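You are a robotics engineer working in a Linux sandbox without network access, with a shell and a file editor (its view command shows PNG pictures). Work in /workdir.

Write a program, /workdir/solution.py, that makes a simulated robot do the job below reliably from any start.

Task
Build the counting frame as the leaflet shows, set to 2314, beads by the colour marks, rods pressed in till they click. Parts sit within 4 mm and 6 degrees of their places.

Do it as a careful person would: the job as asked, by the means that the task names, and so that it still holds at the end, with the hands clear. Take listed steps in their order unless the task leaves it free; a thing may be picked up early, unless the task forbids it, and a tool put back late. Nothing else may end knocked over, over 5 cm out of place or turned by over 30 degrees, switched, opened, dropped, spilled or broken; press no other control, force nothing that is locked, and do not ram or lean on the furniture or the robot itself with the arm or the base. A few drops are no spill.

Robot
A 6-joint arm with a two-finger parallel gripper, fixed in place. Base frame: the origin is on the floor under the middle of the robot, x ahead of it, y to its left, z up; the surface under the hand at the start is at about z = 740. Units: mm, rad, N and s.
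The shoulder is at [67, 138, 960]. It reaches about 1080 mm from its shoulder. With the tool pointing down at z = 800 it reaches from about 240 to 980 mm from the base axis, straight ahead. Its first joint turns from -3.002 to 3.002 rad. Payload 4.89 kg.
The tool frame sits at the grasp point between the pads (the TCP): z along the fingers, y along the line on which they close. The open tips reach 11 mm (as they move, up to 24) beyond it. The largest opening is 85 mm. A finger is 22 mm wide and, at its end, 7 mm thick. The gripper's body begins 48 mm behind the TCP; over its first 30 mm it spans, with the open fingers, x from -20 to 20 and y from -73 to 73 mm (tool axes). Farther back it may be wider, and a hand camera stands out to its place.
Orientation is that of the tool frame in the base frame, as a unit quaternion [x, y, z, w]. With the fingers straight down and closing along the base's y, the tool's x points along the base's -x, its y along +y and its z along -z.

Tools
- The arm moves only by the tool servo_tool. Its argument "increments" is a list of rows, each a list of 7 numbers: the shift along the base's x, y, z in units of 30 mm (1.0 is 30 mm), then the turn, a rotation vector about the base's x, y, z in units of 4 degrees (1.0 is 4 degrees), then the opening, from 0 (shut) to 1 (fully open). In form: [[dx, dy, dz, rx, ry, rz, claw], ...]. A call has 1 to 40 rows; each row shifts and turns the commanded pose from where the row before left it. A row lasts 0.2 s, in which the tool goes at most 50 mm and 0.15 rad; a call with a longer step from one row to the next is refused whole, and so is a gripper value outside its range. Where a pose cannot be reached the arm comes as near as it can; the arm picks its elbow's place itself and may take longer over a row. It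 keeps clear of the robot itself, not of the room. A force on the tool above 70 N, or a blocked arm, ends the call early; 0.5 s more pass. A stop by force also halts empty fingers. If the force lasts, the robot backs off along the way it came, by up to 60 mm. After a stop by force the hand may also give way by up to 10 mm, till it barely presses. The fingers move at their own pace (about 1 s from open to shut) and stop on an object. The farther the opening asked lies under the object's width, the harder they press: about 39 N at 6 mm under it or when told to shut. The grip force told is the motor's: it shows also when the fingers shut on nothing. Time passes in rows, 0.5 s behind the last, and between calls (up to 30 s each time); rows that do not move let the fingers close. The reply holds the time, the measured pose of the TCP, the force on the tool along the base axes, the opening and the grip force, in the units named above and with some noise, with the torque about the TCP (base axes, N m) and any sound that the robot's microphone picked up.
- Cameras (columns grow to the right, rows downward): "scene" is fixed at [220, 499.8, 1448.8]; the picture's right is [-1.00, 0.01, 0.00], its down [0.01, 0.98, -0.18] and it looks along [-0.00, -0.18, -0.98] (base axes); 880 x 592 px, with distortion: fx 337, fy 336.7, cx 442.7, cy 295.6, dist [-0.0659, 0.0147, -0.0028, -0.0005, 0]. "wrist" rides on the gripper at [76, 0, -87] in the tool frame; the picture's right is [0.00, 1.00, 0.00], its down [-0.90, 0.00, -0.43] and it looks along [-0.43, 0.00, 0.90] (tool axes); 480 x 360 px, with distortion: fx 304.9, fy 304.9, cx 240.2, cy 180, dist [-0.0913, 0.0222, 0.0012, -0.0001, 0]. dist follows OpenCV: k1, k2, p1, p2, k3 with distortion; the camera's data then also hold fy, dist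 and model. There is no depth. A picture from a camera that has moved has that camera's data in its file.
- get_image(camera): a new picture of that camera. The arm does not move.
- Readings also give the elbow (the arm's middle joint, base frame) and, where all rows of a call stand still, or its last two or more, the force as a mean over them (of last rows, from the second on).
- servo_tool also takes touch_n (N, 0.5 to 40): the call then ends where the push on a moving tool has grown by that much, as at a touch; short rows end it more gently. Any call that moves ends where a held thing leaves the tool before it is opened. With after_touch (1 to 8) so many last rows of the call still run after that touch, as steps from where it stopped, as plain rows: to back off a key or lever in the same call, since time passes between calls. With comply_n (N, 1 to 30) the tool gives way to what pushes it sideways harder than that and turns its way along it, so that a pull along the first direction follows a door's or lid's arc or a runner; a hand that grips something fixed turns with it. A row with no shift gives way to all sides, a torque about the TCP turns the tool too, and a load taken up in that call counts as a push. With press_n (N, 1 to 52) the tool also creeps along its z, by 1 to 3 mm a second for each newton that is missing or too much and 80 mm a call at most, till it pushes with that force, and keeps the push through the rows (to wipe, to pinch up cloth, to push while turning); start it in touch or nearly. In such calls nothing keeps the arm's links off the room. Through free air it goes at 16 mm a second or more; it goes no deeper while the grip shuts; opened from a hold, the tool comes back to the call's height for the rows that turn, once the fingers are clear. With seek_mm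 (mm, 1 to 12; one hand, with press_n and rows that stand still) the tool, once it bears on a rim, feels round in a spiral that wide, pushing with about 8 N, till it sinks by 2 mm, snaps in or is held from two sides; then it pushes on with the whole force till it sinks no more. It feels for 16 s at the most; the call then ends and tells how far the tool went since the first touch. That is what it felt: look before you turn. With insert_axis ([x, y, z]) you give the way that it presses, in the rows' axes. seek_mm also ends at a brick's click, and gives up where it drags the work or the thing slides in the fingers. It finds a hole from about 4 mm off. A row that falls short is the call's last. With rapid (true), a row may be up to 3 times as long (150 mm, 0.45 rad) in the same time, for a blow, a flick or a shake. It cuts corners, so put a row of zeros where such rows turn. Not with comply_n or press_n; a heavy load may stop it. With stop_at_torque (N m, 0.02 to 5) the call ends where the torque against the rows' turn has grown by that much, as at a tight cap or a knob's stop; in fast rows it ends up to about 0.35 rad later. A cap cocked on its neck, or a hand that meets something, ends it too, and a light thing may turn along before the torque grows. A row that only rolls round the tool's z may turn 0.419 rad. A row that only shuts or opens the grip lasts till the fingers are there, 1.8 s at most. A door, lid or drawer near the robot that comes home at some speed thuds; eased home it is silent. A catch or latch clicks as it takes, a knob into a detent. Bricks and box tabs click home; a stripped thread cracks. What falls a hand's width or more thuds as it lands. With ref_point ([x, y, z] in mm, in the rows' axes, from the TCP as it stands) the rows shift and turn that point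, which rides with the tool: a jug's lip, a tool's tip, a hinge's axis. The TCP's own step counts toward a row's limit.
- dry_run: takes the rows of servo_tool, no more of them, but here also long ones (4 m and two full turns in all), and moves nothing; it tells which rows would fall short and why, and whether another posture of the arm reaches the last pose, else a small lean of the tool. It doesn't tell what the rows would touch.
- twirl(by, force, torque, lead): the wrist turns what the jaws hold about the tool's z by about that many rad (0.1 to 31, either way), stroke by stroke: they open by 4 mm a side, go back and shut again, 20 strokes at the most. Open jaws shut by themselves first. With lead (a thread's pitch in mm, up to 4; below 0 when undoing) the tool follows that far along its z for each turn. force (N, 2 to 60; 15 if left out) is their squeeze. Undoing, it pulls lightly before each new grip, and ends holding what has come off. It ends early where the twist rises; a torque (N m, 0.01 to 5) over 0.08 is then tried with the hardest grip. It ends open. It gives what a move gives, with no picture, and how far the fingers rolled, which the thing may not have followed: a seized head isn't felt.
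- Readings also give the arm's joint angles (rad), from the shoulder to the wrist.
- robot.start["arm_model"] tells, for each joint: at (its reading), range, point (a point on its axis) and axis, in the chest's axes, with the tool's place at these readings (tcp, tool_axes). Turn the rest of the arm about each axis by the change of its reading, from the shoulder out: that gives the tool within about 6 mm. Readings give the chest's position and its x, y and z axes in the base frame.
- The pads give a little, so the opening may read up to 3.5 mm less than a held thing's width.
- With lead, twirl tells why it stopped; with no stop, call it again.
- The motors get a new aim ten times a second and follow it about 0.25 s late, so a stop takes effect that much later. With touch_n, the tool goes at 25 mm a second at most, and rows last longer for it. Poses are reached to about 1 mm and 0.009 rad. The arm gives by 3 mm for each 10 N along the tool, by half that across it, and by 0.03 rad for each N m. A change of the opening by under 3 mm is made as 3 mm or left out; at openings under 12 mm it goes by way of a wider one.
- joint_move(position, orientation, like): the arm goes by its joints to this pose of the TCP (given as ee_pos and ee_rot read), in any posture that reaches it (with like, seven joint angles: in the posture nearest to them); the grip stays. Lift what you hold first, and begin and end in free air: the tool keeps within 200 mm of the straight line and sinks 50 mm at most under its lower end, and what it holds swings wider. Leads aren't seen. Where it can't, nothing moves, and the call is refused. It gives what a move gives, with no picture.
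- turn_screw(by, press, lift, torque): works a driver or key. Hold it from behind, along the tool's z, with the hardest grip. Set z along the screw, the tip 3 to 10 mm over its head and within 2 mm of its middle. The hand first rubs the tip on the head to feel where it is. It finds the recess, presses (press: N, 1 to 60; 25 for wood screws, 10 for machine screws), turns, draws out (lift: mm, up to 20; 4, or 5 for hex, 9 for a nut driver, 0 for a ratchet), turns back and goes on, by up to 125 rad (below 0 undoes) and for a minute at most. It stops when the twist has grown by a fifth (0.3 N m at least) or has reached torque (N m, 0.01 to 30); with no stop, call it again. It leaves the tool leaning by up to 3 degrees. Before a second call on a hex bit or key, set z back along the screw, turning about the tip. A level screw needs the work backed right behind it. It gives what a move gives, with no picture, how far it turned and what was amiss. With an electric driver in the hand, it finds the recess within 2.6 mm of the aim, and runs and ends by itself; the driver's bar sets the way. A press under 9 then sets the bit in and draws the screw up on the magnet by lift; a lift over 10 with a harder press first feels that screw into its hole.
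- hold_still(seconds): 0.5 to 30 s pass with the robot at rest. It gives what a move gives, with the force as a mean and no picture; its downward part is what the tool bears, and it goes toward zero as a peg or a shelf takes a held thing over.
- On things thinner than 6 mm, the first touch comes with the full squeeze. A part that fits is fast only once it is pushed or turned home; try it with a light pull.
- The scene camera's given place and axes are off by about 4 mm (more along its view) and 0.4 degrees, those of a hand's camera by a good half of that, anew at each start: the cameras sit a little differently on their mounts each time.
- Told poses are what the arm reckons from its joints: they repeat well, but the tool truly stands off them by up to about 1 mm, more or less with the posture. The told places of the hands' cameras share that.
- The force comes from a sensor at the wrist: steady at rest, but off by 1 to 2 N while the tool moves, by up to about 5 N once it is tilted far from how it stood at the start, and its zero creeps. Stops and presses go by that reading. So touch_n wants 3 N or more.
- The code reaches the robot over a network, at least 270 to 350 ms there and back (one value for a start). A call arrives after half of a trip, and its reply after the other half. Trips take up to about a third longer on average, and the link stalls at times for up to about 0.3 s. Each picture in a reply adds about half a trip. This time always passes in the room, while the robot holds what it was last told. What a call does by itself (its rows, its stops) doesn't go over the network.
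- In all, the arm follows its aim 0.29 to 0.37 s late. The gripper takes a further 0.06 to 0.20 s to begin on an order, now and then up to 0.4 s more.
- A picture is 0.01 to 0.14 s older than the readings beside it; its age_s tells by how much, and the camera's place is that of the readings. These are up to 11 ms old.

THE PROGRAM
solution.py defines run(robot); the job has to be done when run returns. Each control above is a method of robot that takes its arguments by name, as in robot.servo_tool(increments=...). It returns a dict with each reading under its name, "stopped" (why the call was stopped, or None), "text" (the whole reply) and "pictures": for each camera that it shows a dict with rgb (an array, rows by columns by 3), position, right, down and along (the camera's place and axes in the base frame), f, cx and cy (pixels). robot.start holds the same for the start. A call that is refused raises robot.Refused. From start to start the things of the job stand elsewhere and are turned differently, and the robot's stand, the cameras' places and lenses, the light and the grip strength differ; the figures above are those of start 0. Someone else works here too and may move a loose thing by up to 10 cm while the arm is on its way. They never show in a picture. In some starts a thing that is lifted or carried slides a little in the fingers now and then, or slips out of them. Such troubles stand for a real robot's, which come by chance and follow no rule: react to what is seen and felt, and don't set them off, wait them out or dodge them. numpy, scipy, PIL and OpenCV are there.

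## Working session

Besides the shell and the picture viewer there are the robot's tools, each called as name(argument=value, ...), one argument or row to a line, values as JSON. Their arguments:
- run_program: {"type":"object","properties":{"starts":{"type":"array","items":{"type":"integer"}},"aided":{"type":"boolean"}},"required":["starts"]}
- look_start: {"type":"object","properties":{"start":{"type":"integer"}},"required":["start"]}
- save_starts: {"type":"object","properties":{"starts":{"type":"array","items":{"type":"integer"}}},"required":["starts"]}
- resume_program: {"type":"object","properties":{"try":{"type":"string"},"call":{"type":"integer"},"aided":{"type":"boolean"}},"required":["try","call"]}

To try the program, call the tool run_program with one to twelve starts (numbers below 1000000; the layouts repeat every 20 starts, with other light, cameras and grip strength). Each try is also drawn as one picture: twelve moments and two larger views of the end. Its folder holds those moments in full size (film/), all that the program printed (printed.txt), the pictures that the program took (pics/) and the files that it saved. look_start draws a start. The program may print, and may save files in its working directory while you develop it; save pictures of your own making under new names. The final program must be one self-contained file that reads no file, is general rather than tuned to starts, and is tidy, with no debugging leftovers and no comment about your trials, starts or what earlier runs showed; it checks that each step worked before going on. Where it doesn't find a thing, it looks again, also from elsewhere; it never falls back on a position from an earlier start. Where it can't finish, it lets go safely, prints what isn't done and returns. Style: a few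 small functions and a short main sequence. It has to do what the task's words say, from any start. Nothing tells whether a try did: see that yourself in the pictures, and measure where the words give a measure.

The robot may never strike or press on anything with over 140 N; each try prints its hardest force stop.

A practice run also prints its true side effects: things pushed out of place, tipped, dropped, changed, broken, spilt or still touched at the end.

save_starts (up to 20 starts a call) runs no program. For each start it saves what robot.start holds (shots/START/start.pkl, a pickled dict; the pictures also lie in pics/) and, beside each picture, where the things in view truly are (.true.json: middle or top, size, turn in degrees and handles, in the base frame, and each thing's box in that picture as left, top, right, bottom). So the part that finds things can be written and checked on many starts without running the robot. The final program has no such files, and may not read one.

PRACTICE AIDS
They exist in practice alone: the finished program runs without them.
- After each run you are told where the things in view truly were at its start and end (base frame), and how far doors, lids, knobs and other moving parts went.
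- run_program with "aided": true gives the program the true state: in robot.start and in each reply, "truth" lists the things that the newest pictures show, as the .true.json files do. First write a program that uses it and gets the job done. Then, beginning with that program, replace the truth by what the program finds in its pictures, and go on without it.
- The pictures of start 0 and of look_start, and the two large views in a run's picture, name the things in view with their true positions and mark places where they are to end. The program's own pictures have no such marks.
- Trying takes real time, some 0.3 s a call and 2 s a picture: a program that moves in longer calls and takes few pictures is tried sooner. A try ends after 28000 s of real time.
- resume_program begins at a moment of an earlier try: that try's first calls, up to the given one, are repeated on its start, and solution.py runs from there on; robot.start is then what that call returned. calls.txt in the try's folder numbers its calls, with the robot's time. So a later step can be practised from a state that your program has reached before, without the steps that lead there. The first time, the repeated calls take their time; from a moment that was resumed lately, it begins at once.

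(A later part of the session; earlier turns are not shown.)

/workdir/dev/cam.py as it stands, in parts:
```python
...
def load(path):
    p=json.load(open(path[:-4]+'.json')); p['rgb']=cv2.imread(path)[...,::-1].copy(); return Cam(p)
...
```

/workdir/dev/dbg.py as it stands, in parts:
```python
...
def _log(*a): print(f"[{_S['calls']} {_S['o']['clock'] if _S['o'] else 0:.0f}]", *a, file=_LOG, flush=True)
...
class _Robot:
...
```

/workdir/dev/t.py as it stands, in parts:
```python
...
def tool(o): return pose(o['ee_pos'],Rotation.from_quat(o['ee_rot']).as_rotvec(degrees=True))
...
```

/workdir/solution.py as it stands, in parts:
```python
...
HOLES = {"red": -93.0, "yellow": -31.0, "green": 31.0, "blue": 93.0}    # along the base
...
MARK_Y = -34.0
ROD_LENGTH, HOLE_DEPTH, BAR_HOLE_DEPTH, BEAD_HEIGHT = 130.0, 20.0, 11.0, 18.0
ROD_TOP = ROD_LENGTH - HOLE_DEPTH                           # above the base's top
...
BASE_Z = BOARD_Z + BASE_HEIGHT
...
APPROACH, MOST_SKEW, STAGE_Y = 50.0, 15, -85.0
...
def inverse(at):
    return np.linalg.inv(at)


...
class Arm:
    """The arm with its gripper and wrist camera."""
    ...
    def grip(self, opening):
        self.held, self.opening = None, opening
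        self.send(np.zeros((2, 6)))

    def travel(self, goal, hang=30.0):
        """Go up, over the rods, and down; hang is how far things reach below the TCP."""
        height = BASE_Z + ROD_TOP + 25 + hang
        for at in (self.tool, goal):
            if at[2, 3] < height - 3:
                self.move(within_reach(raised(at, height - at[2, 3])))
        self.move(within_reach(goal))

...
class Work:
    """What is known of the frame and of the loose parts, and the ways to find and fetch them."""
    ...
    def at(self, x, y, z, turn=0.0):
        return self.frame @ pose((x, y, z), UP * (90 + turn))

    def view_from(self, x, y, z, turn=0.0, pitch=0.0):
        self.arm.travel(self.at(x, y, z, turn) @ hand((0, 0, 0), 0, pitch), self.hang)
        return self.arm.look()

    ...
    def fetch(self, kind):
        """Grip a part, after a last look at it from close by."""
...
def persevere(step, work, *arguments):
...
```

```bash
cd /workdir; python3 - <<'EOF'
import pickle,glob
o=pickle.load(open(sorted(glob.glob('runs/007_start6/d*.pkl'))[-1],'rb'))
for t in o['truth']: print(t)
EOF
cat dev/mont.py
```

```text
{'name': 'counting bead', 'centre': [482.0, 558.0, 789.0], 'size': [38.0, 36.0, 18.0], 'yaw': -127.0, 'tilt': 0, 'foot_top_z': [780.0, 798.0]}
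{'name': 'counting bead', 'centre': [482.0, 557.0, 807.0], 'size': [38.0, 36.0, 18.0], 'yaw': -134.0, 'tilt': 0, 'foot_top_z': [798.0, 816.0]}
{'name': 'counting bead', 'centre': [709.0, 430.0, 757.0], 'size': [38.0, 36.0, 18.0], 'yaw': 129.0, 'tilt': 0, 'foot_top_z': [748.0, 766.0]}
{'name': 'counting bead', 'centre': [524.0, 514.0, 891.0], 'size': [38.0, 36.0, 18.0], 'yaw': -94.0, 'tilt': 27, 'foot_top_z': [873.0, 909.0]}
{'name': 'counting bead', 'centre': [527.0, 513.0, 789.0], 'size': [38.0, 36.0, 18.0], 'yaw': -164.0, 'tilt': 0, 'foot_top_z': [780.0, 798.0]}
{'name': 'counting bead', 'centre': [568.0, 470.0, 789.0], 'size': [38.0, 36.0, 18.0], 'yaw': 20.0, 'tilt': 0, 'foot_top_z': [780.0, 798.0]}
{'name': 'counting bead', 'centre': [612.0, 427.0, 843.0], 'size': [38.0, 36.0, 18.0], 'yaw': -135.0, 'tilt': 0, 'foot_top_z': [834.0, 852.0]}
{'name': 'counting bead', 'centre': [611.0, 427.0, 789.0], 'size': [38.0, 36.0, 18.0], 'yaw': -138.0, 'tilt': 0, 'foot_top_z': [780.0, 798.0]}
{'name': 'counting bead', 'centre': [611.0, 428.0, 825.0], 'size': [38.0, 36.0, 18.0], 'yaw': -136.0, 'tilt': 0, 'foot_top_z': [816.0, 834.0]}
{'name': 'counting bead', 'centre': [613.0, 428.0, 807.0], 'size': [38.0, 36.0, 18.0], 'yaw': -143.0, 'tilt': 0, 'foot_top_z': [798.0, 816.0]}
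{'name': 'top bar', 'centre': [455.0, 389.0, 757.0], 'size': [224.0, 24.0, 18.0], 'yaw': -42.0, 'tilt': 0, 'foot_top_z': [748.0, 766.0]}
{'name': 'wooden rod', 'centre': [482.0, 557.0, 826.0], 'size': [10.0, 10.0, 130.0], 'yaw': -132.0, 'tilt': 0, 'foot_top_z': [761.0, 891.0]}
{'name': 'wooden rod', 'centre': [527.0, 514.0, 825.0], 'size': [10.0, 10.0, 130.0], 'yaw': -135.0, 'tilt': 0, 'foot_top_z': [760.0, 890.0]}
{'name': 'wooden rod', 'centre': [648.0, 538.0, 766.0], 'size': [10.0, 10.0, 130.0], 'yaw': -48.0, 'tilt': 109, 'foot_top_z': [739.0, 792.0]}
{'name': 'wooden rod', 'centre': [686.0, 496.0, 766.0], 'size': [10.0, 10.0, 130.0], 'yaw': 10.0, 'tilt': 110, 'foot_top_z': [739.0, 794.0]}
{'name': 'counting frame base', 'centre': [549.0, 492.0, 764.0], 'size': [270.0, 94.0, 32.0], 'yaw': -45.0, 'tilt': 0, 'foot_top_z': [748.0, 780.0]}
import sys, cv2, numpy as np
def mont(files,out,cols=3,scale=1.0):
    ims=[cv2.imread(f) if isinstance(f,str) else f for f in files]
    ims=[cv2.resize(i,None,fx=scale,fy=scale,interpolation=cv2.INTER_CUBIC if scale>1 else cv2.INTER_AREA) for i in ims]
    h=max(i.shape[0] for i in ims); w=max(i.shape[1] for i in ims); rows=-(-len(ims)//cols)
    M=np.zeros((rows*h,cols*w,3),np.uint8)
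    for k,i in enumerate(ims):
        if isinstance(files[k],str): cv2.putText(i,files[k].split('/')[-1][:3],(2,12),0,0.45,(0,255,255),1)
        M[k//cols*h:k//cols*h+i.shape[0],k%cols*w:k%cols*w+i.shape[1]]=i
    cv2.imwrite(out,M)
if __name__=='__main__':
    mont(sys.argv[4:],sys.argv[1],int(sys.argv[2]),float(sys.argv[3]))
```

```bash
cd /workdir; cat > dev/drop.py <<'EOF'

# ======== development: let parts fall on purpose, to practise recovery
_DROP = {"rod": 0.5, "bead": 0.15, "bar": 0.6}; _PATH = {"rod": 520, "bead": 520, "bar": 300}; _MOST = {"rod": 3, "bead": 3, "bar": 1}
_D = {"left": None, "holding": False, "rng": None, "n": {}}
_servo = _Robot.servo_tool
def _dropping(s, **k):
    if _D["rng"] is None: _D["rng"] = np.random.default_rng(int(s.start["pictures"]["wrist"]["rgb"].sum()))
    rows = [list(r) for r in k["increments"]]
    if _D["left"] is not None and len(k) == 1 and rows[0][6] == 0:
        for i, r in enumerate(rows):
            _D["left"] -= 30 * np.linalg.norm(r[:3])
            if _D["left"] < 0:
                _D["left"] = None; _D["holding"] = False; w = _S["o"]["width"]
                rows = rows[:i] + [r[:6] + [min((w + 14) / 85, 1)] for r in rows[i:i + 3]]
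                _servo(s, increments=rows); _S["ev"].append(f"DROP {_D['kind']}@{_S['calls']}"); _log("DROP", _D["kind"])
                return _servo(s, increments=[[0] * 7] * 2)
    o = _servo(s, **k)
    holding = rows[-1][6] == 0 and o["width"] > 5
    if holding and not _D["holding"] and not np.any(rows):
        kind = _D["kind"] = "rod" if o["width"] < 13 else "bar" if o["width"] < 28 else "bead"
        if _D["rng"].random() < _DROP[kind] and _D["n"].get(kind, 0) < _MOST[kind]:
            _D["left"] = _D["rng"].uniform(40, _PATH[kind]); _D["n"][kind] = _D["n"].get(kind, 0) + 1
    if not holding: _D["left"] = None
    _D["holding"] = holding
    return o
_Robot.servo_tool = _dropping
EOF
cat > dev/exp1.py <<'EOF'
_DROP.update(rod=0, bead=0, bar=0); _MOST.update(rod=9, bead=9, bar=9)
def _run(robot):
    work = Work(Arm(robot)); arm = work.arm
    persevere(find_base, work)
    def looks():
        arm.opening = 85.0
        for x, y in ((-200, -40), (0, -60), (200, -40)): work.view_from(x, y, 260)
    def drop(kind, spot, length):
        try:
            work.fetch(kind)
            goal = spot @ inverse(arm.held)
            h = BASE_Z + ROD_TOP + 25 + work.hang
            _D["kind"] = kind; _D["left"] = _D["rng"].uniform(5, h - arm.tool[2, 3] + np.linalg.norm((goal - arm.tool)[:2, 3]) + (h - goal[2, 3]) * 0.8)
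            arm.travel(goal, work.hang)
            print("not dropped"); arm.grip(85)
        except Retry as e: _log("exp", kind, repr(e))
    colours = list(HOLES); first = _D["rng"].integers(0, 2)
    for c in colours[:first]: persevere(set_rod, work, c)
    for c in colours[first:]:
        drop("rod", work.at(HOLES[c], MARK_Y - 9, ROD_LENGTH / 2 + 22), 0); looks()
    for _ in range(3):
        drop("bar", work.at(0, STAGE_Y, ROD_TOP + 30, 90), 0); arm.opening = 85.0; work.view_from(0, -120, 260)
    for c in ("red", "yellow", "green", "blue", "blue"):
        drop(c, work.at(HOLES[c], STAGE_Y, ROD_TOP + 30, 90 * np.sign(HOLES[c])), 0)
    looks()
EOF
cat > dev/build.sh <<'EOF'
#!/bin/sh
cd /workdir; cat src/*.py > solution.py
if [ "$1" != final ]; then cat dev/dbg.py >> solution.py; for f in "$@"; do cat dev/$f.py >> solution.py; done; fi
python3 -m py_compile solution.py && wc -l solution.py
EOF
dev/build.sh final; cp solution.py dev/solution_v1_final.py; dev/build.sh drop exp1
```

```text
920 solution.py
1036 solution.py
```

run_program(
  starts=[1,3,4,5,7,8,11,12,13,14,16,18],
  aided=true,
)

```text
start 1: the program ran to its end; ended at 393 s after 222 calls; force stops 0; side effects: none; picture: runs/010_start1/film.png
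truly, at the start (base frame, mm): counting bead middle [735.0, 318.0, 757.0], turned -45.0 degrees; counting bead middle [253.0, 542.0, 757.0], turned 46.0 degrees; counting bead middle [750.0, 189.0, 757.0], turned -31.0 degrees; counting bead middle [318.0, 559.0, 757.0], turned -45.0 degrees; counting bead middle [590.0, 180.0, 757.0], turned -45.0 degrees; counting bead middle [832.0, 223.0, 753.0], turned 69.0 degrees; counting bead middle [366.0, 496.0, 757.0], turned -45.0 degrees; counting bead middle [683.0, 112.0, 757.0], turned -72.0 degrees; counting bead middle [317.0, 437.0, 757.0], turned -45.0 degrees; counting bead middle [665.0, 247.0, 757.0], turned -45.0 degrees; top bar middle [460.0, 318.0, 757.0], turned -42.0 degrees; wooden rod middle [380.0, 615.0, 821.0], turned -135.0 degrees; wooden rod middle [417.0, 652.0, 821.0], turned -135.0 degrees; wooden rod middle [417.0, 578.0, 821.0], turned -135.0 degrees; wooden rod middle [454.0, 615.0, 821.0], turned -135.0 degrees; counting frame base middle [555.0, 414.0, 764.0], turned -45.0 degrees
truly, at the end (base frame, mm): counting bead middle [735.0, 318.0, 757.0], turned -45.0 degrees; counting bead middle [324.0, 485.0, 757.0], turned -2.0 degrees; counting bead middle [750.0, 189.0, 757.0], turned -31.0 degrees; counting bead middle [318.0, 559.0, 757.0], turned -45.0 degrees; counting bead middle [532.0, 200.0, 757.0], turned 174.0 degrees; counting bead middle [749.0, 267.0, 757.0], turned 23.0 degrees; counting bead middle [373.0, 497.0, 757.0], turned 84.0 degrees; counting bead middle [683.0, 112.0, 757.0], turned -72.0 degrees; counting bead middle [487.0, 371.0, 757.0], turned -10.0 degrees; counting bead middle [665.0, 248.0, 757.0], turned -45.0 degrees; top bar middle [458.0, 318.0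, 757.0], turned -41.0 degrees; wooden rod middle [521.0, 334.0, 753.0], turned 72.0 degrees; wooden rod middle [417.0, 652.0, 821.0], turned -135.0 degrees; wooden rod middle [489.0, 479.0, 825.0], turned -135.0 degrees; wooden rod middle [494.0, 317.0, 753.0], turned 53.0 degrees; counting frame base middle [555.0, 414.0, 764.0], turned -45.0 degrees
calls 222 t 392.2 events ['thud@53', 'DROP rod@53', 'thud@70', 'DROP rod@70', 'DROP rod@86', 'thud@171', 'DROP red@171', 'DROP yellow@182', 'thud@193', 'DROP green@193', 'thud@204', 'DROP blue@204', 'thud@215', 'DROP blue@215']

start 3: the program ran to its end; ended at 370 s after 196 calls; force stops 0; side effects: none; picture: runs/010_start3/film.png
truly, at the start (base frame, mm): counting bead middle [735.0, 460.0, 757.0], turned -45.0 degrees; counting bead middle [221.0, 643.0, 757.0], turned -134.0 degrees; counting bead middle [762.0, 204.0, 749.0], turned 136.0 degrees; counting bead middle [318.0, 700.0, 757.0], turned -45.0 degrees; counting bead middle [590.0, 322.0, 757.0], turned -45.0 degrees; counting bead middle [906.0, 357.0, 749.0], turned 126.0 degrees; counting bead middle [366.0, 638.0, 757.0], turned -45.0 degrees; counting bead middle [796.0, 276.0, 749.0], turned -50.0 degrees; counting bead middle [317.0, 578.0, 757.0], turned -45.0 degrees; counting bead middle [665.0, 389.0, 757.0], turned -45.0 degrees; top bar middle [460.0, 460.0, 757.0], turned -42.0 degrees; wooden rod middle [380.0, 757.0, 821.0], turned -135.0 degrees; wooden rod middle [417.0, 793.0, 821.0], turned -135.0 degrees; wooden rod middle [417.0, 720.0, 821.0], turned -135.0 degrees; wooden rod middle [454.0, 757.0, 821.0], turned -135.0 degrees; yellow t-shirt middle [200.0, 851.0, 792.0], its own corners (two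 of the hem, then the upper outer ends) [[260.0, 947.0, 795.0], [311.0, 891.0, 789.0], [267.0, 824.0, 791.0], [177.0, 917.0, 792.0]], the middle of its top edge [277.0, 931.0, 791.0], 27% lying open
truly, at the end (base frame, mm): counting bead middle [735.0, 460.0, 757.0], turned -45.0 degrees; counting bead middle [340.0, 548.0, 757.0], turned 59.0 degrees; counting bead middle [762.0, 204.0, 749.0], turned 136.0 degrees; counting bead middle [318.0, 700.0, 757.0], turned -45.0 degrees; counting bead middle [590.0, 322.0, 757.0], turned -45.0 degrees; counting bead middle [916.0, 357.0, 749.0], turned 108.0 degrees; counting bead middle [560.0, 428.0, 775.0], turned 45.0 degrees; counting bead middle [796.0, 276.0, 749.0], turned -50.0 degrees; counting bead middle [384.0, 529.0, 757.0], turned 166.0 degrees; counting bead middle [665.0, 389.0, 757.0], turned -45.0 degrees; top bar middle [496.0, 494.0, 757.0], turned 133.0 degrees; wooden rod middle [503.0, 577.0, 785.0], turned -137.0 degrees; wooden rod middle [413.0, 792.0, 821.0], turned -148.0 degrees; wooden rod middle [489.0, 621.0, 825.0], turned -135.0 degrees; wooden rod middle [454.0, 756.0, 821.0], turned -135.0 degrees; counting frame base middle [555.0, 555.0, 764.0], turned -45.0 degrees
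calls 196 t 368.8 events ['thud@50', 'DROP rod@50', 'DROP rod@66', 'DROP rod@82', 'DROP bar@98', 'thud@118', 'DROP bar@118', 'DROP bar@132', 'thud@146', 'DROP red@146', 'DROP green@164', 'thud@176', 'DROP blue@176', 'thud@188', 'DROP blue@188']

start 4: the program ran to its end; ended at 402 s after 226 calls; force stops 0; side effects: none; picture: runs/010_start4/film.png
truly, at the start (base frame, mm): counting bead middle [735.0, 389.0, 757.0], turned -45.0 degrees; counting bead middle [254.0, 573.0, 757.0], turned -45.0 degrees; counting bead middle [763.0, 254.0, 757.0], turned -49.0 degrees; counting bead middle [318.0, 629.0, 757.0], turned -45.0 degrees; counting bead middle [590.0, 251.0, 757.0], turned -45.0 degrees; counting bead middle [898.0, 307.0, 749.0], turned -37.0 degrees; counting bead middle [366.0, 567.0, 757.0], turned -45.0 degrees; counting bead middle [691.0, 139.0, 749.0], turned 171.0 degrees; counting bead middle [317.0, 508.0, 757.0], turned -45.0 degrees; counting bead middle [665.0, 318.0, 757.0], turned -45.0 degrees; top bar middle [460.0, 389.0, 757.0], turned -42.0 degrees; wooden rod middle [380.0, 686.0, 821.0], turned -135.0 degrees; wooden rod middle [417.0, 723.0, 821.0], turned -135.0 degrees; wooden rod middle [417.0, 649.0, 821.0], turned -135.0 degrees; wooden rod middle [454.0, 686.0, 821.0], turned -135.0 degrees; yellow t-shirt middle [200.0, 780.0, 792.0], its own corners (two of the hem, then the upper outer ends) [[260.0, 876.0, 795.0], [311.0, 821.0, 789.0], [267.0, 753.0, 791.0], [177.0, 846.0, 792.0]], the middle of its top edge [277.0, 861.0, 791.0], 27% lying open
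truly, at the end (base frame, mm): counting bead middle [735.0, 389.0, 757.0], turned -45.0 degrees; counting bead middle [257.0, 573.0, 766.0], turned -12.0 degrees; counting bead middle [763.0, 254.0, 757.0], turned -49.0 degrees; counting bead middle [318.0, 629.0, 757.0], turned -45.0 degrees; counting bead middle [561.0, 290.0, 757.0], turned 68.0 degrees; counting bead middle [610.0, 385.0, 789.0], turned 53.0 degrees; counting bead middle [511.0, 411.0, 757.0], turned 27.0 degrees; counting bead middle [691.0, 139.0, 749.0], turned 171.0 degrees; counting bead middle [559.0, 360.0, 757.0], turned 36.0 degrees; counting bead middle [665.0, 318.0, 757.0], turned -45.0 degrees; top bar middle [458.0, 391.0, 757.0], turned -42.0 degrees; wooden rod middle [403.0, 564.0, 753.0], turned 37.0 degrees; wooden rod middle [417.0, 722.0, 821.0], turned -134.0 degrees; wooden rod middle [489.0, 550.0, 825.0], turned -135.0 degrees; wooden rod middle [464.0, 445.0, 753.0], turned -158.0 degrees; counting frame base middle [555.0, 485.0, 764.0], turned -45.0 degrees
truly, parts that move: room door lever turns from 0 (shut) to 40 (open) degrees: -0 at the start, -0 to -0 on the way, -0 at the end
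calls 226 t 401.0 events ['thud@53', 'DROP rod@53', 'thud@70', 'DROP rod@70', 'thud@86', 'DROP rod@86', 'thud@173', 'DROP red@173', 'thud@184', 'DROP yellow@184', 'thud@195', 'DROP green@195', 'thud@207', 'DROP blue@207', 'thud@219', 'DROP blue@219']

start 5: the program ran to its end; ended at 361 s after 199 calls; force stops 0; side effects: cf rail was dropped, not set down; picture: runs/010_start5/film.png
truly, at the start (base frame, mm): counting bead middle [806.0, 389.0, 757.0], turned -45.0 degrees; counting bead middle [304.0, 580.0, 757.0], turned -159.0 degrees; counting bead middle [827.0, 282.0, 757.0], turned 133.0 degrees; counting bead middle [389.0, 629.0, 757.0], turned -45.0 degrees; counting bead middle [661.0, 251.0, 757.0], turned -45.0 degrees; counting bead middle [932.0, 270.0, 749.0], turned -156.0 degrees; counting bead middle [437.0, 567.0, 757.0], turned -45.0 degrees; counting bead middle [728.0, 166.0, 757.0], turned -99.0 degrees; counting bead middle [387.0, 508.0, 757.0], turned -45.0 degrees; counting bead middle [735.0, 318.0, 757.0], turned -45.0 degrees; top bar middle [530.0, 389.0, 757.0], turned -42.0 degrees; wooden rod middle [451.0, 686.0, 821.0], turned -135.0 degrees; wooden rod middle [488.0, 723.0, 821.0], turned -135.0 degrees; wooden rod middle [488.0, 649.0, 821.0], turned -135.0 degrees; wooden rod middle [525.0, 686.0, 821.0], turned -135.0 degrees; craft board middle [597.0, 456.0, 744.0], turned -45.0 degrees
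truly, at the end (base frame, mm): counting bead middle [806.0, 389.0, 757.0], turned -45.0 degrees; counting bead middle [456.0, 515.0, 757.0], turned 123.0 degrees; counting bead middle [827.0, 282.0, 757.0], turned 133.0 degrees; counting bead middle [389.0, 629.0, 757.0], turned -45.0 degrees; counting bead middle [580.0, 382.0, 766.0], turned -37.0 degrees; counting bead middle [935.0, 264.0, 749.0], turned -157.0 degrees; counting bead middle [449.0, 412.0, 757.0], turned -57.0 degrees; counting bead middle [728.0, 166.0, 757.0], turned -99.0 degrees; counting bead middle [436.0, 450.0, 757.0], turned -39.0 degrees; counting bead middle [735.0, 318.0, 757.0], turned -45.0 degrees; top bar middle [559.0, 424.0, 780.0], turned 25.0 degrees; wooden rod middle [490.0, 558.0, 753.0], turned -172.0 degrees; wooden rod middle [470.0, 665.0, 783.0], turned -44.0 degrees; wooden rod middle [542.0, 570.0, 785.0], turned -138.0 degrees; wooden rod middle [686.0, 403.0, 785.0], turned -116.0 degrees; counting frame base middle [626.0, 484.0, 764.0], turned -45.0 degrees
calls 199 t 360.8 events ['thud@31', 'DROP rod@31', 'thud@48', 'DROP rod@48', 'thud@66', 'DROP rod@66', 'thud@83', 'DROP rod@83', 'thud@100', 'DROP bar@100', 'DROP bar@119', 'DROP bar@138', 'thud@151', 'DROP red@151', 'thud@162', 'DROP yellow@162', 'DROP green@172', 'thud@192', 'DROP blue@192']

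start 7: the program ran to its end; ended at 336 s after 190 calls; force stops 0; side effects: cf blue2 on the floor; picture: runs/010_start7/film.png
truly, at the start (base frame, mm): counting bead middle [771.0, 354.0, 757.0], turned -45.0 degrees; counting bead middle [288.0, 567.0, 757.0], turned -68.0 degrees; counting bead middle [802.0, 139.0, 749.0], turned -86.0 degrees; counting bead middle [353.0, 594.0, 757.0], turned -45.0 degrees; counting bead middle [626.0, 216.0, 757.0], turned -45.0 degrees; counting bead middle [848.0, 287.0, 757.0], turned -123.0 degrees; counting bead middle [402.0, 532.0, 757.0], turned -45.0 degrees; counting bead middle [753.0, 63.0, 749.0], turned -95.0 degrees; counting bead middle [352.0, 472.0, 757.0], turned -45.0 degrees; counting bead middle [700.0, 283.0, 757.0], turned -45.0 degrees; top bar middle [495.0, 354.0, 757.0], turned -42.0 degrees; wooden rod middle [416.0, 651.0, 821.0], turned -135.0 degrees; wooden rod middle [452.0, 687.0, 821.0], turned -135.0 degrees; wooden rod middle [452.0, 614.0, 821.0], turned -135.0 degrees; wooden rod middle [489.0, 651.0, 821.0], turned -135.0 degrees; craft board middle [562.0, 421.0, 744.0], turned -45.0 degrees
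truly, at the end (base frame, mm): counting bead middle [771.0, 354.0, 757.0], turned -45.0 degrees; counting bead middle [449.0, 466.0, 757.0], turned -147.0 degrees; counting bead middle [802.0, 139.0, 749.0], turned -86.0 degrees; counting bead middle [353.0, 594.0, 757.0], turned -45.0 degrees; counting bead middle [502.0, 424.0, 757.0], turned -137.0 degrees; counting bead middle [772.0, 309.0, 757.0], turned -106.0 degrees; counting bead middle [402.0, 532.0, 757.0], turned -45.0 degrees; counting bead middle [753.0, 63.0, 749.0], turned -95.0 degrees; counting bead middle [700.0, 283.0, 757.0], turned -45.0 degrees; top bar middle [469.0, 401.0, 757.0], turned -45.0 degrees; wooden rod middle [406.0, 590.0, 773.0], turned 140.0 degrees; wooden rod middle [505.0, 584.0, 784.0], turned -152.0 degrees; wooden rod middle [525.0, 515.0, 825.0], turned -136.0 degrees; wooden rod middle [441.0, 544.0, 753.0], turned 148.0 degrees; counting frame base middle [590.0, 449.0, 764.0], turned -45.0 degrees; craft board middle [562.0, 421.0, 744.0], turned -45.0 degrees
calls 190 t 335.0 events ['thud@49', 'DROP rod@49', 'thud@66', 'DROP rod@66', 'thud@83', 'DROP rod@83', 'DROP bar@99', 'DROP bar@111', 'thud@142', 'DROP red@142', 'thud@153', 'DROP yellow@153', 'thud@164', 'DROP green@164', 'thud@175', 'DROP blue@175', 'thud@176']

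start 8: the program ran to its end; ended at 403 s after 218 calls; force stops 0; side effects: none; picture: runs/010_start8/film.png
truly, at the start (base frame, mm): counting bead middle [771.0, 424.0, 757.0], turned -45.0 degrees; counting bead middle [277.0, 631.0, 757.0], turned 95.0 degrees; counting bead middle [874.0, 234.0, 749.0], turned 142.0 degrees; counting bead middle [353.0, 665.0, 757.0], turned -45.0 degrees; counting bead middle [626.0, 286.0, 757.0], turned -45.0 degrees; counting bead middle [832.0, 377.0, 757.0], turned -45.0 degrees; counting bead middle [402.0, 603.0, 757.0], turned -45.0 degrees; counting bead middle [745.0, 232.0, 757.0], turned 80.0 degrees; counting bead middle [352.0, 543.0, 757.0], turned -45.0 degrees; counting bead middle [700.0, 354.0, 757.0], turned -45.0 degrees; top bar middle [495.0, 424.0, 757.0], turned -42.0 degrees; wooden rod middle [416.0, 721.0, 821.0], turned -135.0 degrees; wooden rod middle [452.0, 758.0, 821.0], turned -135.0 degrees; wooden rod middle [452.0, 685.0, 821.0], turned -135.0 degrees; wooden rod middle [489.0, 721.0, 821.0], turned -135.0 degrees
truly, at the end (base frame, mm): counting bead middle [771.0, 424.0, 757.0], turned -45.0 degrees; counting bead middle [316.0, 608.0, 757.0], turned 69.0 degrees; counting bead middle [874.0, 234.0, 749.0], turned 142.0 degrees; counting bead middle [353.0, 665.0, 757.0], turned -45.0 degrees; counting bead middle [606.0, 321.0, 766.0], turned -148.0 degrees; counting bead middle [697.0, 393.0, 757.0], turned -131.0 degrees; counting bead middle [438.0, 482.0, 757.0], turned -117.0 degrees; counting bead middle [745.0, 232.0, 757.0], turned 80.0 degrees; counting bead middle [607.0, 400.0, 757.0], turned 46.0 degrees; counting bead middle [700.0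, 354.0, 757.0], turned -45.0 degrees; top bar middle [540.0, 438.0, 764.0], turned 117.0 degrees; wooden rod middle [506.0, 442.0, 753.0], turned -17.0 degrees; wooden rod middle [567.0, 426.0, 753.0], turned -152.0 degrees; wooden rod middle [452.0, 685.0, 821.0], turned -135.0 degrees; wooden rod middle [579.0, 543.0, 785.0], turned -176.0 degrees; counting frame base middle [590.0, 520.0, 764.0], turned -45.0 degrees
calls 218 t 402.0 events ['DROP rod@30', 'thud@47', 'DROP rod@47', 'thud@65', 'DROP rod@65', 'thud@83', 'DROP rod@83', 'thud@101', 'DROP bar@101', 'thud@165', 'DROP red@165', 'thud@176', 'DROP yellow@176', 'thud@187', 'DROP green@187', 'thud@199', 'DROP blue@199', 'thud@211', 'DROP blue@211']

start 11: the program ran to its end; ended at 393 s after 216 calls; force stops 0; side effects: none; picture: runs/010_start11/film.png
truly, at the start (base frame, mm): counting bead middle [665.0, 389.0, 757.0], turned -45.0 degrees; counting bead middle [184.0, 573.0, 757.0], turned -45.0 degrees; counting bead middle [756.0, 195.0, 749.0], turned -71.0 degrees; counting bead middle [247.0, 629.0, 757.0], turned -45.0 degrees; counting bead middle [520.0, 251.0, 757.0], turned -45.0 degrees; counting bead middle [804.0, 251.0, 749.0], turned -173.0 degrees; counting bead middle [295.0, 567.0, 757.0], turned -45.0 degrees; counting bead middle [590.0, 209.0, 757.0], turned -45.0 degrees; counting bead middle [246.0, 508.0, 757.0], turned -45.0 degrees; counting bead middle [594.0, 318.0, 757.0], turned -45.0 degrees; top bar middle [389.0, 389.0, 757.0], turned -42.0 degrees; wooden rod middle [310.0, 686.0, 821.0], turned -135.0 degrees; wooden rod middle [346.0, 723.0, 821.0], turned -135.0 degrees; wooden rod middle [346.0, 649.0, 821.0], turned -135.0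 degrees; wooden rod middle [383.0, 686.0, 821.0], turned -135.0 degrees; yellow t-shirt middle [129.0, 780.0, 792.0], its own corners (two of the hem, then the upper outer ends) [[189.0, 876.0, 795.0], [240.0, 821.0, 789.0], [196.0, 753.0, 791.0], [106.0, 846.0, 792.0]], the middle of its top edge [206.0, 861.0, 791.0], 27% lying open
truly, at the end (base frame, mm): counting bead middle [665.0, 389.0, 757.0], turned -45.0 degrees; counting bead middle [238.0, 573.0, 757.0], turned -45.0 degrees; counting bead middle [756.0, 195.0, 749.0], turned -71.0 degrees; counting bead middle [247.0, 629.0, 757.0], turned -45.0 degrees; counting bead middle [454.0, 412.0, 766.0], turned 137.0 degrees; counting bead middle [805.0, 252.0, 749.0], turned -155.0 degrees; counting bead middle [295.0, 567.0, 757.0], turned -45.0 degrees; counting bead middle [536.0, 287.0, 757.0], turned 4.0 degrees; counting bead middle [419.0, 352.0, 775.0], turned 55.0 degrees; counting bead middle [594.0, 318.0, 757.0], turned -45.0 degrees; top bar middle [389.0, 389.0, 757.0], turned -42.0 degrees; wooden rod middle [391.0, 410.0, 770.0], turned 155.0 degrees; wooden rod middle [467.0, 337.0, 771.0], turned 4.0 degrees; wooden rod middle [398.0, 462.0, 753.0], turned -153.0 degrees; wooden rod middle [473.0, 417.0, 759.0], turned -140.0 degrees; counting frame base middle [484.0, 484.0, 764.0], turned -45.0 degrees
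truly, parts that move: room door lever turns from 0 (shut) to 40 (open) degrees: -0 at the start, -0 to -0 on the way, -0 at the end
calls 216 t 392.6 events ['thud@31', 'DROP rod@31', 'thud@49', 'DROP rod@49', 'thud@67', 'DROP rod@67', 'thud@85', 'DROP rod@85', 'thud@177', 'DROP yellow@177', 'thud@187', 'DROP green@187', 'thud@198', 'DROP blue@198', 'thud@209', 'DROP blue@209']

start 12: the program ran to its end; ended at 405 s after 224 calls; force stops 0; side effects: none; picture: runs/010_start12/film.png
truly, at the start (base frame, mm): counting bead middle [806.0, 389.0, 757.0], turned -45.0 degrees; counting bead middle [320.0, 593.0, 757.0], turned 134.0 degrees; counting bead middle [917.0, 239.0, 749.0], turned 48.0 degrees; counting bead middle [389.0, 629.0, 757.0], turned -45.0 degrees; counting bead middle [661.0, 251.0, 757.0], turned -45.0 degrees; counting bead middle [956.0, 297.0, 749.0], turned -33.0 degrees; counting bead middle [437.0, 567.0, 757.0], turned -45.0 degrees; counting bead middle [831.0, 194.0, 749.0], turned 69.0 degrees; counting bead middle [387.0, 508.0, 757.0], turned -45.0 degrees; counting bead middle [735.0, 318.0, 757.0], turned -45.0 degrees; top bar middle [530.0, 389.0, 757.0], turned -42.0 degrees; wooden rod middle [451.0, 686.0, 821.0], turned -135.0 degrees; wooden rod middle [488.0, 723.0, 821.0], turned -135.0 degrees; wooden rod middle [488.0, 649.0, 821.0], turned -135.0 degrees; wooden rod middle [525.0, 686.0, 821.0], turned -135.0 degrees; craft board middle [598.0, 456.0, 744.0], turned -45.0 degrees
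truly, at the end (base frame, mm): counting bead middle [806.0, 389.0, 757.0], turned -45.0 degrees; counting bead middle [466.0, 505.0, 757.0], turned 58.0 degrees; counting bead middle [917.0, 239.0, 749.0], turned 48.0 degrees; counting bead middle [389.0, 629.0, 757.0], turned -45.0 degrees; counting bead middle [554.0, 449.0, 757.0], turned -109.0 degrees; counting bead middle [955.0, 301.0, 749.0], turned -16.0 degrees; counting bead middle [607.0, 413.0, 764.0], turned 135.0 degrees; counting bead middle [831.0, 194.0, 749.0], turned 69.0 degrees; counting bead middle [584.0, 387.0, 757.0], turned -116.0 degrees; counting bead middle [736.0, 319.0, 757.0], turned -45.0 degrees; top bar middle [530.0, 389.0, 757.0], turned -42.0 degrees; wooden rod middle [451.0, 686.0, 821.0], turned -135.0 degrees; wooden rod middle [669.0, 277.0, 753.0], turned 38.0 degrees; wooden rod middle [475.0, 467.0, 769.0], turned -176.0 degrees; wooden rod middle [480.0, 588.0, 753.0], turned -35.0 degrees; counting frame base middle [626.0, 484.0, 764.0], turned -45.0 degrees
truly, parts that move: room door lever turns from 0 (shut) to 40 (open) degrees: -0 at the start, -0 to -0 on the way, -0 at the end
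calls 224 t 404.0 events ['thud@32', 'DROP rod@32', 'thud@49', 'DROP rod@49', 'thud@66', 'DROP rod@66', 'thud@83', 'DROP rod@83', 'thud@174', 'DROP red@174', 'thud@185', 'DROP yellow@185', 'thud@195', 'DROP green@195', 'thud@206', 'DROP blue@206', 'thud@217', 'DROP blue@217']

start 13: the program ran to its end; ended at 391 s after 223 calls; force stops 0; side effects: none; picture: runs/010_start13/film.png
truly, at the start (base frame, mm): counting bead middle [877.0, 389.0, 757.0], turned -45.0 degrees; counting bead middle [379.0, 581.0, 757.0], turned 97.0 degrees; counting bead middle [898.0, 272.0, 757.0], turned -33.0 degrees; counting bead middle [460.0, 629.0, 757.0], turned -45.0 degrees; counting bead middle [732.0, 251.0, 757.0], turned -45.0 degrees; counting bead middle [967.0, 214.0, 749.0], turned 97.0 degrees; counting bead middle [508.0, 567.0, 757.0], turned -45.0 degrees; counting bead middle [839.0, 184.0, 757.0], turned -50.0 degrees; counting bead middle [458.0, 508.0, 757.0], turned -45.0 degrees; counting bead middle [806.0, 318.0, 757.0], turned -45.0 degrees; top bar middle [601.0, 389.0, 757.0], turned -42.0 degrees; wooden rod middle [522.0, 686.0, 821.0], turned -135.0 degrees; wooden rod middle [559.0, 723.0, 821.0], turned -135.0 degrees; wooden rod middle [559.0, 649.0, 821.0], turned -135.0 degrees; wooden rod middle [595.0, 686.0, 821.0], turned -135.0 degrees; yellow t-shirt middle [341.0, 780.0, 792.0], its own corners (two of the hem, then the upper outer ends) [[402.0, 876.0, 795.0], [453.0, 821.0, 789.0], [409.0, 753.0, 791.0], [319.0, 846.0, 792.0]], the middle of its top edge [419.0, 861.0, 791.0], 27% lying open
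truly, at the end (base frame, mm): counting bead middle [877.0, 389.0, 757.0], turned -45.0 degrees; counting bead middle [380.0, 581.0, 757.0], turned 96.0 degrees; counting bead middle [898.0, 272.0, 757.0], turned -33.0 degrees; counting bead middle [460.0, 629.0, 757.0], turned -45.0 degrees; counting bead middle [715.0, 253.0, 766.0], turned -24.0 degrees; counting bead middle [726.0, 321.0, 757.0], turned 71.0 degrees; counting bead middle [508.0, 567.0, 757.0], turned -45.0 degrees; counting bead middle [839.0, 184.0, 757.0], turned -50.0 degrees; counting bead middle [672.0, 416.0, 757.0], turned 26.0 degrees; counting bead middle [806.0, 318.0, 757.0], turned -45.0 degrees; top bar middle [601.0, 389.0, 757.0], turned -42.0 degrees; wooden rod middle [577.0, 573.0, 780.0], turned -126.0 degrees; wooden rod middle [725.0, 395.0, 845.0], turned -135.0 degrees; wooden rod middle [595.0, 448.0, 753.0], turned -149.0 degrees; wooden rod middle [696.0, 330.0, 753.0], turned -171.0 degrees; counting frame base middle [696.0, 484.0, 764.0], turned -45.0 degrees
truly, parts that move: room door lever turns from 0 (shut) to 40 (open) degrees: -0 at the start, -0 to -0 on the way, -0 at the end
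calls 223 t 390.1 events ['thud@32', 'DROP rod@32', 'thud@50', 'DROP rod@50', 'thud@67', 'DROP rod@67', 'thud@85', 'DROP rod@85', 'DROP red@170', 'thud@182', 'DROP yellow@182', 'thud@193', 'DROP green@193', 'thud@204', 'DROP blue@204', 'thud@216', 'DROP blue@216']

start 14: the program ran to its end; ended at 13 s after 10 calls; force stops 0; side effects: none; picture: runs/010_start14/film.png
truly, at the start (base frame, mm): counting bead middle [806.0, 389.0, 757.0], turned -45.0 degrees; counting bead middle [309.0, 593.0, 757.0], turned 22.0 degrees; counting bead middle [850.0, 214.0, 749.0], turned 119.0 degrees; counting bead middle [390.0, 666.0, 757.0], turned 69.0 degrees; counting bead middle [661.0, 251.0, 757.0], turned -45.0 degrees; counting bead middle [902.0, 290.0, 751.0], turned -174.0 degrees; counting bead middle [437.0, 567.0, 757.0], turned -45.0 degrees; counting bead middle [836.0, 126.0, 749.0], turned 94.0 degrees; counting bead middle [387.0, 508.0, 757.0], turned -45.0 degrees; counting bead middle [735.0, 318.0, 757.0], turned -45.0 degrees; top bar middle [530.0, 389.0, 757.0], turned -42.0 degrees; wooden rod middle [451.0, 686.0, 821.0], turned -135.0 degrees; wooden rod middle [488.0, 723.0, 821.0], turned -135.0 degrees; wooden rod middle [488.0, 649.0, 821.0], turned -135.0 degrees; wooden rod middle [525.0, 686.0, 821.0], turned -135.0 degrees; yellow t-shirt middle [271.0, 780.0, 792.0], its own corners (two of the hem, then the upper outer ends) [[331.0, 876.0, 795.0], [382.0, 821.0, 789.0], [338.0, 753.0, 791.0], [248.0, 846.0, 792.0]], the middle of its top edge [348.0, 861.0, 791.0], 27% lying open
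truly, at the end (base frame, mm): counting bead middle [806.0, 389.0, 757.0], turned -45.0 degrees; counting bead middle [309.0, 593.0, 757.0], turned 22.0 degrees; counting bead middle [850.0, 214.0, 749.0], turned 119.0 degrees; counting bead middle [390.0, 666.0, 757.0], turned 69.0 degrees; counting bead middle [661.0, 251.0, 757.0], turned -45.0 degrees; counting bead middle [902.0, 290.0, 751.0], turned -174.0 degrees; counting bead middle [437.0, 567.0, 757.0], turned -45.0 degrees; counting bead middle [836.0, 126.0, 749.0], turned 94.0 degrees; counting bead middle [387.0, 508.0, 757.0], turned -45.0 degrees; counting bead middle [735.0, 318.0, 757.0], turned -45.0 degrees; top bar middle [530.0, 389.0, 757.0], turned -42.0 degrees; wooden rod middle [451.0, 686.0, 821.0], turned -135.0 degrees; wooden rod middle [488.0, 723.0, 821.0], turned -135.0 degrees; wooden rod middle [488.0, 649.0, 821.0], turned -135.0 degrees; wooden rod middle [525.0, 686.0, 821.0], turned -135.0 degrees
line 983, in run
    try: _run(_Robot(robot))
         ~~~~^^^^^^^^^^^^^^^
  File "solution.py", line 1015, in _run
    persevere(find_base, work)
    ~~~~~~~~~^^^^^^^^^^^^^^^^^
  File "solution.py", line 899, in persevere
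    return step(work, *arguments)
  File "solution.py", line 953, in g
    try: r = f(*a, **k)
             ~^^^^^^^^^
  File "solution.py", line 892, in find_base
    arm.cast = work.find_frame(views).cast
               ~~~~~~~~~~~~~~~^^^^^^^
  File "solution.py", line 953, in g
    try: r = f(*a, **k)
             ~^^^^^^^^^
  File "solution.py", line 670, in find_frame
    raise GiveUp("the base is nowhere to be seen")
<run_path>.GiveUp: the base is nowhere to be seen

calls 10 t 12.3 events ['find_base[]@10:the base is nowhere to be seen']

start 16: the program ran to its end; ended at 370 s after 205 calls; force stops 0; side effects: none; picture: runs/010_start16/film.png
truly, at the start (base frame, mm): counting bead middle [665.0, 389.0, 757.0], turned -45.0 degrees; counting bead middle [184.0, 573.0, 757.0], turned -45.0 degrees; counting bead middle [749.0, 219.0, 749.0], turned 101.0 degrees; counting bead middle [247.0, 629.0, 757.0], turned -45.0 degrees; counting bead middle [520.0, 251.0, 757.0], turned -45.0 degrees; counting bead middle [828.0, 329.0, 749.0], turned -122.0 degrees; counting bead middle [295.0, 567.0, 757.0], turned -45.0 degrees; counting bead middle [649.0, 113.0, 749.0], turned 46.0 degrees; counting bead middle [246.0, 508.0, 757.0], turned -45.0 degrees; counting bead middle [594.0, 318.0, 757.0], turned -45.0 degrees; top bar middle [389.0, 389.0, 757.0], turned -42.0 degrees; wooden rod middle [310.0, 686.0, 821.0], turned -135.0 degrees; wooden rod middle [346.0, 723.0, 821.0], turned -135.0 degrees; wooden rod middle [346.0, 649.0, 821.0], turned -135.0 degrees; wooden rod middle [383.0, 686.0, 821.0], turned -135.0 degrees; yellow t-shirt middle [129.0, 780.0, 792.0], its own corners (two of the hem, then the upper outer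 ends) [[189.0, 876.0, 795.0], [240.0, 821.0, 789.0], [196.0, 753.0, 791.0], [106.0, 846.0, 792.0]], the middle of its top edge [206.0, 861.0, 791.0], 27% lying open
truly, at the end (base frame, mm): counting bead middle [665.0, 389.0, 757.0], turned -45.0 degrees; counting bead middle [181.0, 571.0, 757.0], turned -45.0 degrees; counting bead middle [749.0, 219.0, 749.0], turned 101.0 degrees; counting bead middle [247.0, 629.0, 757.0], turned -45.0 degrees; counting bead middle [519.0, 250.0, 757.0], turned -45.0 degrees; counting bead middle [598.0, 375.0, 757.0], turned -75.0 degrees; counting bead middle [293.0, 563.0, 757.0], turned -45.0 degrees; counting bead middle [649.0, 113.0, 749.0], turned 46.0 degrees; counting bead middle [353.0, 444.0, 766.0], turned 65.0 degrees; counting bead middle [594.0, 318.0, 757.0], turned -45.0 degrees; top bar middle [469.0, 458.0, 792.0], turned 104.0 degrees; wooden rod middle [304.0, 686.0, 821.0], turned -179.0 degrees; wooden rod middle [673.0, 570.0, 745.0], turned -147.0 degrees; wooden rod middle [419.0, 550.0, 825.0], turned -134.0 degrees; wooden rod middle [382.0, 687.0, 821.0], turned -135.0 degrees; counting frame base middle [484.0, 484.0, 764.0], turned -45.0 degrees
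calls 205 t 369.1 events ['thud@52', 'DROP rod@52', 'thud@68', 'DROP rod@68', 'thud@85', 'DROP rod@85', 'DROP bar@101', 'DROP bar@121', 'DROP red@155', 'thud@166', 'DROP yellow@166', 'thud@177', 'DROP green@177', 'thud@188', 'DROP blue@188', 'thud@198', 'DROP blue@198']

start 18: the program ran to its end; ended at 406 s after 230 calls; force stops 0; side effects: none; picture: runs/010_start18/film.png
truly, at the start (base frame, mm): counting bead middle [735.0, 389.0, 757.0], turned -45.0 degrees; counting bead middle [254.0, 573.0, 757.0], turned -45.0 degrees; counting bead middle [808.0, 201.0, 749.0], turned -154.0 degrees; counting bead middle [318.0, 629.0, 757.0], turned -45.0 degrees; counting bead middle [590.0, 251.0, 757.0], turned -45.0 degrees; counting bead middle [889.0, 331.0, 749.0], turned -156.0 degrees; counting bead middle [366.0, 567.0, 757.0], turned -45.0 degrees; counting bead middle [759.0, 150.0, 749.0], turned -116.0 degrees; counting bead middle [317.0, 508.0, 757.0], turned -45.0 degrees; counting bead middle [665.0, 318.0, 757.0], turned -45.0 degrees; top bar middle [460.0, 389.0, 757.0], turned -42.0 degrees; wooden rod middle [380.0, 686.0, 821.0], turned -135.0 degrees; wooden rod middle [417.0, 723.0, 821.0], turned -135.0 degrees; wooden rod middle [417.0, 649.0, 821.0], turned -135.0 degrees; wooden rod middle [454.0, 686.0, 821.0], turned -135.0 degrees; counting frame base middle [555.0, 484.0, 764.0], turned -45.0 degrees
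truly, at the end (base frame, mm): counting bead middle [735.0, 389.0, 757.0], turned -45.0 degrees; counting bead middle [300.0, 550.0, 757.0], turned -69.0 degrees; counting bead middle [808.0, 201.0, 749.0], turned -154.0 degrees; counting bead middle [318.0, 629.0, 757.0], turned -45.0 degrees; counting bead middle [593.0, 251.0, 757.0], turned -56.0 degrees; counting bead middle [935.0, 341.0, 749.0], turned -92.0 degrees; counting bead middle [387.0, 549.0, 757.0], turned 143.0 degrees; counting bead middle [759.0, 150.0, 749.0], turned -116.0 degrees; counting bead middle [358.0, 485.0, 757.0], turned -178.0 degrees; counting bead middle [665.0, 318.0, 757.0], turned -45.0 degrees; top bar middle [460.0, 388.0, 757.0], turned -42.0 degrees; wooden rod middle [392.0, 488.0, 753.0], turned -41.0 degrees; wooden rod middle [559.0, 321.0, 753.0], turned -140.0 degrees; wooden rod middle [345.0, 653.0, 753.0], turned 53.0 degrees; wooden rod middle [453.0, 685.0, 821.0], turned -145.0 degrees; counting frame base middle [555.0, 484.0, 764.0], turned -45.0 degrees
truly, parts that move: room door lever turns from 0 (shut) to 40 (open) degrees: -0 at the start, -0 to -0 on the way, -0 at the end
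calls 230 t 405.1 events ['thud@31', 'DROP rod@31', 'thud@49', 'DROP rod@49', 'thud@66', 'DROP rod@66', 'thud@83', 'DROP rod@83', 'thud@180', 'DROP red@180', 'thud@190', 'DROP yellow@190', 'thud@201', 'DROP green@201', 'thud@212', 'DROP blue@212', 'thud@223', 'DROP blue@223']
```

```bash
cd /workdir; ls runs/010_start14 runs/010_start14/pics; cat runs/010_start14/log.txt | cut -c1-200; python3 dev/mont.py /tmp/m.png 3 0.8 runs/010_start14/v*.png runs/010_start14/pics/000_wrist.png
```

```text
runs/010_start14:
calls.txt
film
film.png
log.txt
pics
printed.txt
solution.py
v002.pkl
v002.png
v004.pkl
v004.png
v006.pkl
v006.png
v008.pkl
v008.png
v010.pkl
v010.png

runs/010_start14/pics:
000_scene.json
000_scene.png
000_wrist.json
000_wrist.png
002_wrist.json
002_wrist.png
005_wrist.json
005_wrist.png
007_wrist.json
007_wrist.png
009_wrist.json
009_wrist.png
012_wrist.json
012_wrist.png
[5 9]    servo {} [-240.3  393.3 1090.1] F [18.0, -5.3, -1.2] w 85.1 ["out of reach, approached as far as the arm can: row 6 (row 6: the arm would meet the robot's body; short by 34.0 mm and 0.07 rad)
[7 11]    servo {} [-239.3  393.3 1090.6] F [12.0, -4.9, 0.3] w 85.1 ["out of reach, approached as far as the arm can: row 1 (row 1: the arm would meet the robot's body; short by 31.0 mm and 0.07 rad)
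[9 12]    servo {} [-238.7  392.8 1090.8] F [8.1, -2.8, 1.5] w 85.1 ["out of reach, approached as far as the arm can: row 1 (row 1: the arm would meet the robot's body; short by 33.0 mm and 0.087 rad)
[10 12] find_frame [] RAISED GiveUp('the base is nowhere to be seen')
[10 12] find_base [] RAISED GiveUp('the base is nowhere to be seen')
```

View /tmp/m.png

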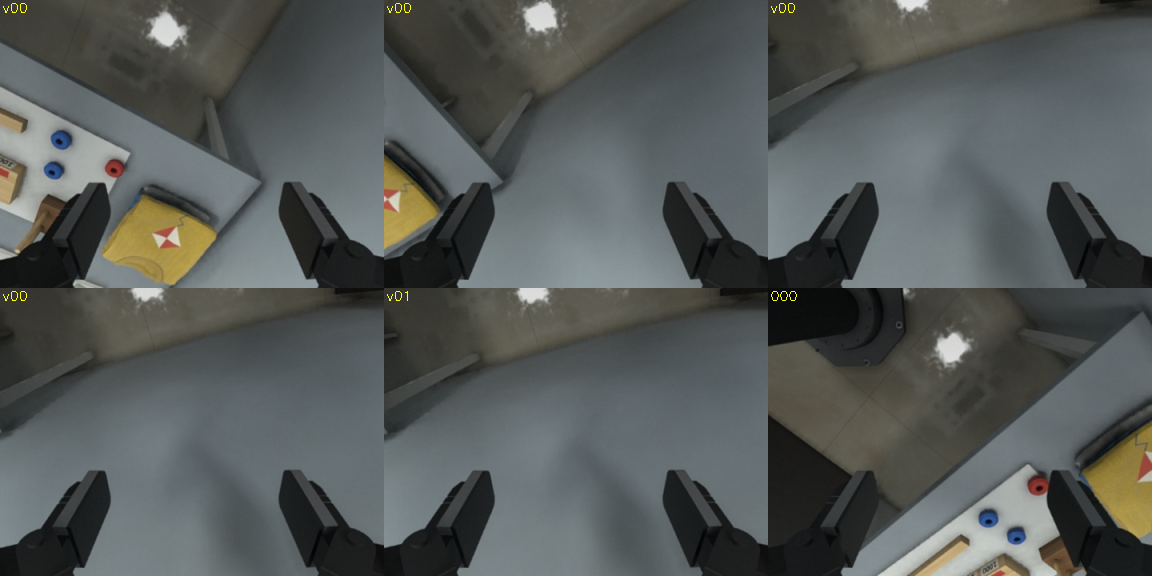

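View /workdir/runs/010_start14/pics/000_scene.png

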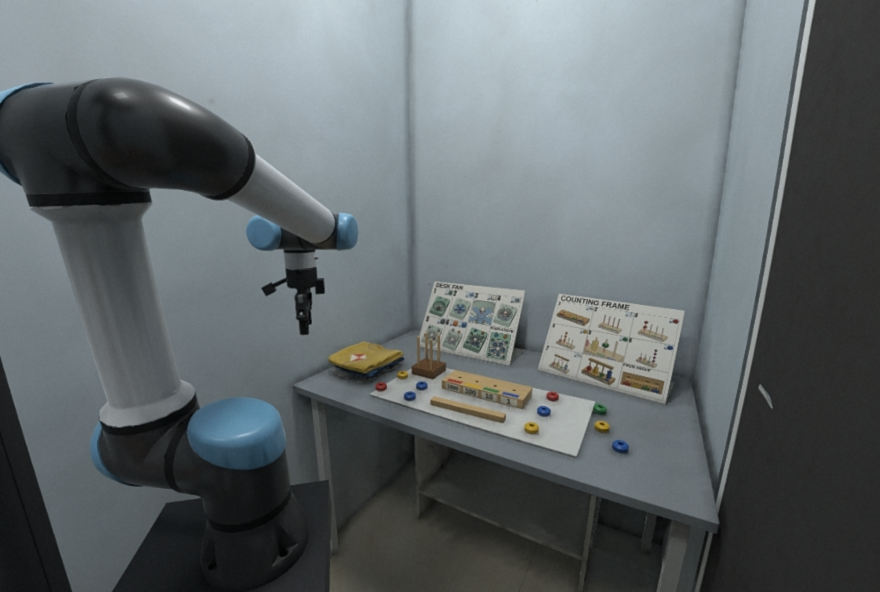

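save_starts(
  starts=[20,21,22,23,24,25,26,27,28,29,30,31,32,33,34,35,36,37,38,39],
)

```text
shots/20: start.pkl, pics/000_scene.true.json, pics/000_wrist.true.json
shots/21: start.pkl, pics/000_scene.true.json, pics/000_wrist.true.json
shots/22: start.pkl, pics/000_scene.true.json, pics/000_wrist.true.json
shots/23: start.pkl, pics/000_scene.true.json, pics/000_wrist.true.json
shots/24: start.pkl, pics/000_scene.true.json, pics/000_wrist.true.json
shots/25: start.pkl, pics/000_scene.true.json, pics/000_wrist.true.json
shots/26: start.pkl, pics/000_scene.true.json, pics/000_wrist.true.json
shots/27: start.pkl, pics/000_scene.true.json, pics/000_wrist.true.json
shots/28: start.pkl, pics/000_scene.true.json, pics/000_wrist.true.json
shots/29: start.pkl, pics/000_scene.true.json, pics/000_wrist.true.json
shots/30: start.pkl, pics/000_scene.true.json, pics/000_wrist.true.json
shots/31: start.pkl, pics/000_scene.true.json, pics/000_wrist.true.json
shots/32: start.pkl, pics/000_scene.true.json, pics/000_wrist.true.json
shots/33: start.pkl, pics/000_scene.true.json, pics/000_wrist.true.json
shots/34: start.pkl, pics/000_scene.true.json, pics/000_wrist.true.json
shots/35: start.pkl, pics/000_scene.true.json, pics/000_wrist.true.json
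shots/36: start.pkl, pics/000_scene.true.json, pics/000_wrist.true.json
shots/37: start.pkl, pics/000_scene.true.json, pics/000_wrist.true.json
shots/38: start.pkl, pics/000_scene.true.json, pics/000_wrist.true.json
shots/39: start.pkl, pics/000_scene.true.json, pics/000_wrist.true.json
```

save_starts(
  starts=[40,41,42,43,44,45,46,47,48,49,50,51,52,53,54,55,56,57,58,59],
)

```text
shots/40: start.pkl, pics/000_scene.true.json, pics/000_wrist.true.json
shots/41: start.pkl, pics/000_scene.true.json, pics/000_wrist.true.json
shots/42: start.pkl, pics/000_scene.true.json, pics/000_wrist.true.json
shots/43: start.pkl, pics/000_scene.true.json, pics/000_wrist.true.json
shots/44: start.pkl, pics/000_scene.true.json, pics/000_wrist.true.json
shots/45: start.pkl, pics/000_scene.true.json, pics/000_wrist.true.json
shots/46: start.pkl, pics/000_scene.true.json, pics/000_wrist.true.json
shots/47: start.pkl, pics/000_scene.true.json, pics/000_wrist.true.json
shots/48: start.pkl, pics/000_scene.true.json, pics/000_wrist.true.json
shots/49: start.pkl, pics/000_scene.true.json, pics/000_wrist.true.json
shots/50: start.pkl, pics/000_scene.true.json, pics/000_wrist.true.json
shots/51: start.pkl, pics/000_scene.true.json, pics/000_wrist.true.json
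shots/52: start.pkl, pics/000_scene.true.json, pics/000_wrist.true.json
shots/53: start.pkl, pics/000_scene.true.json, pics/000_wrist.true.json
shots/54: start.pkl, pics/000_scene.true.json, pics/000_wrist.true.json
shots/55: start.pkl, pics/000_scene.true.json, pics/000_wrist.true.json
shots/56: start.pkl, pics/000_scene.true.json, pics/000_wrist.true.json
shots/57: start.pkl, pics/000_scene.true.json, pics/000_wrist.true.json
shots/58: start.pkl, pics/000_scene.true.json, pics/000_wrist.true.json
shots/59: start.pkl, pics/000_scene.true.json, pics/000_wrist.true.json
```

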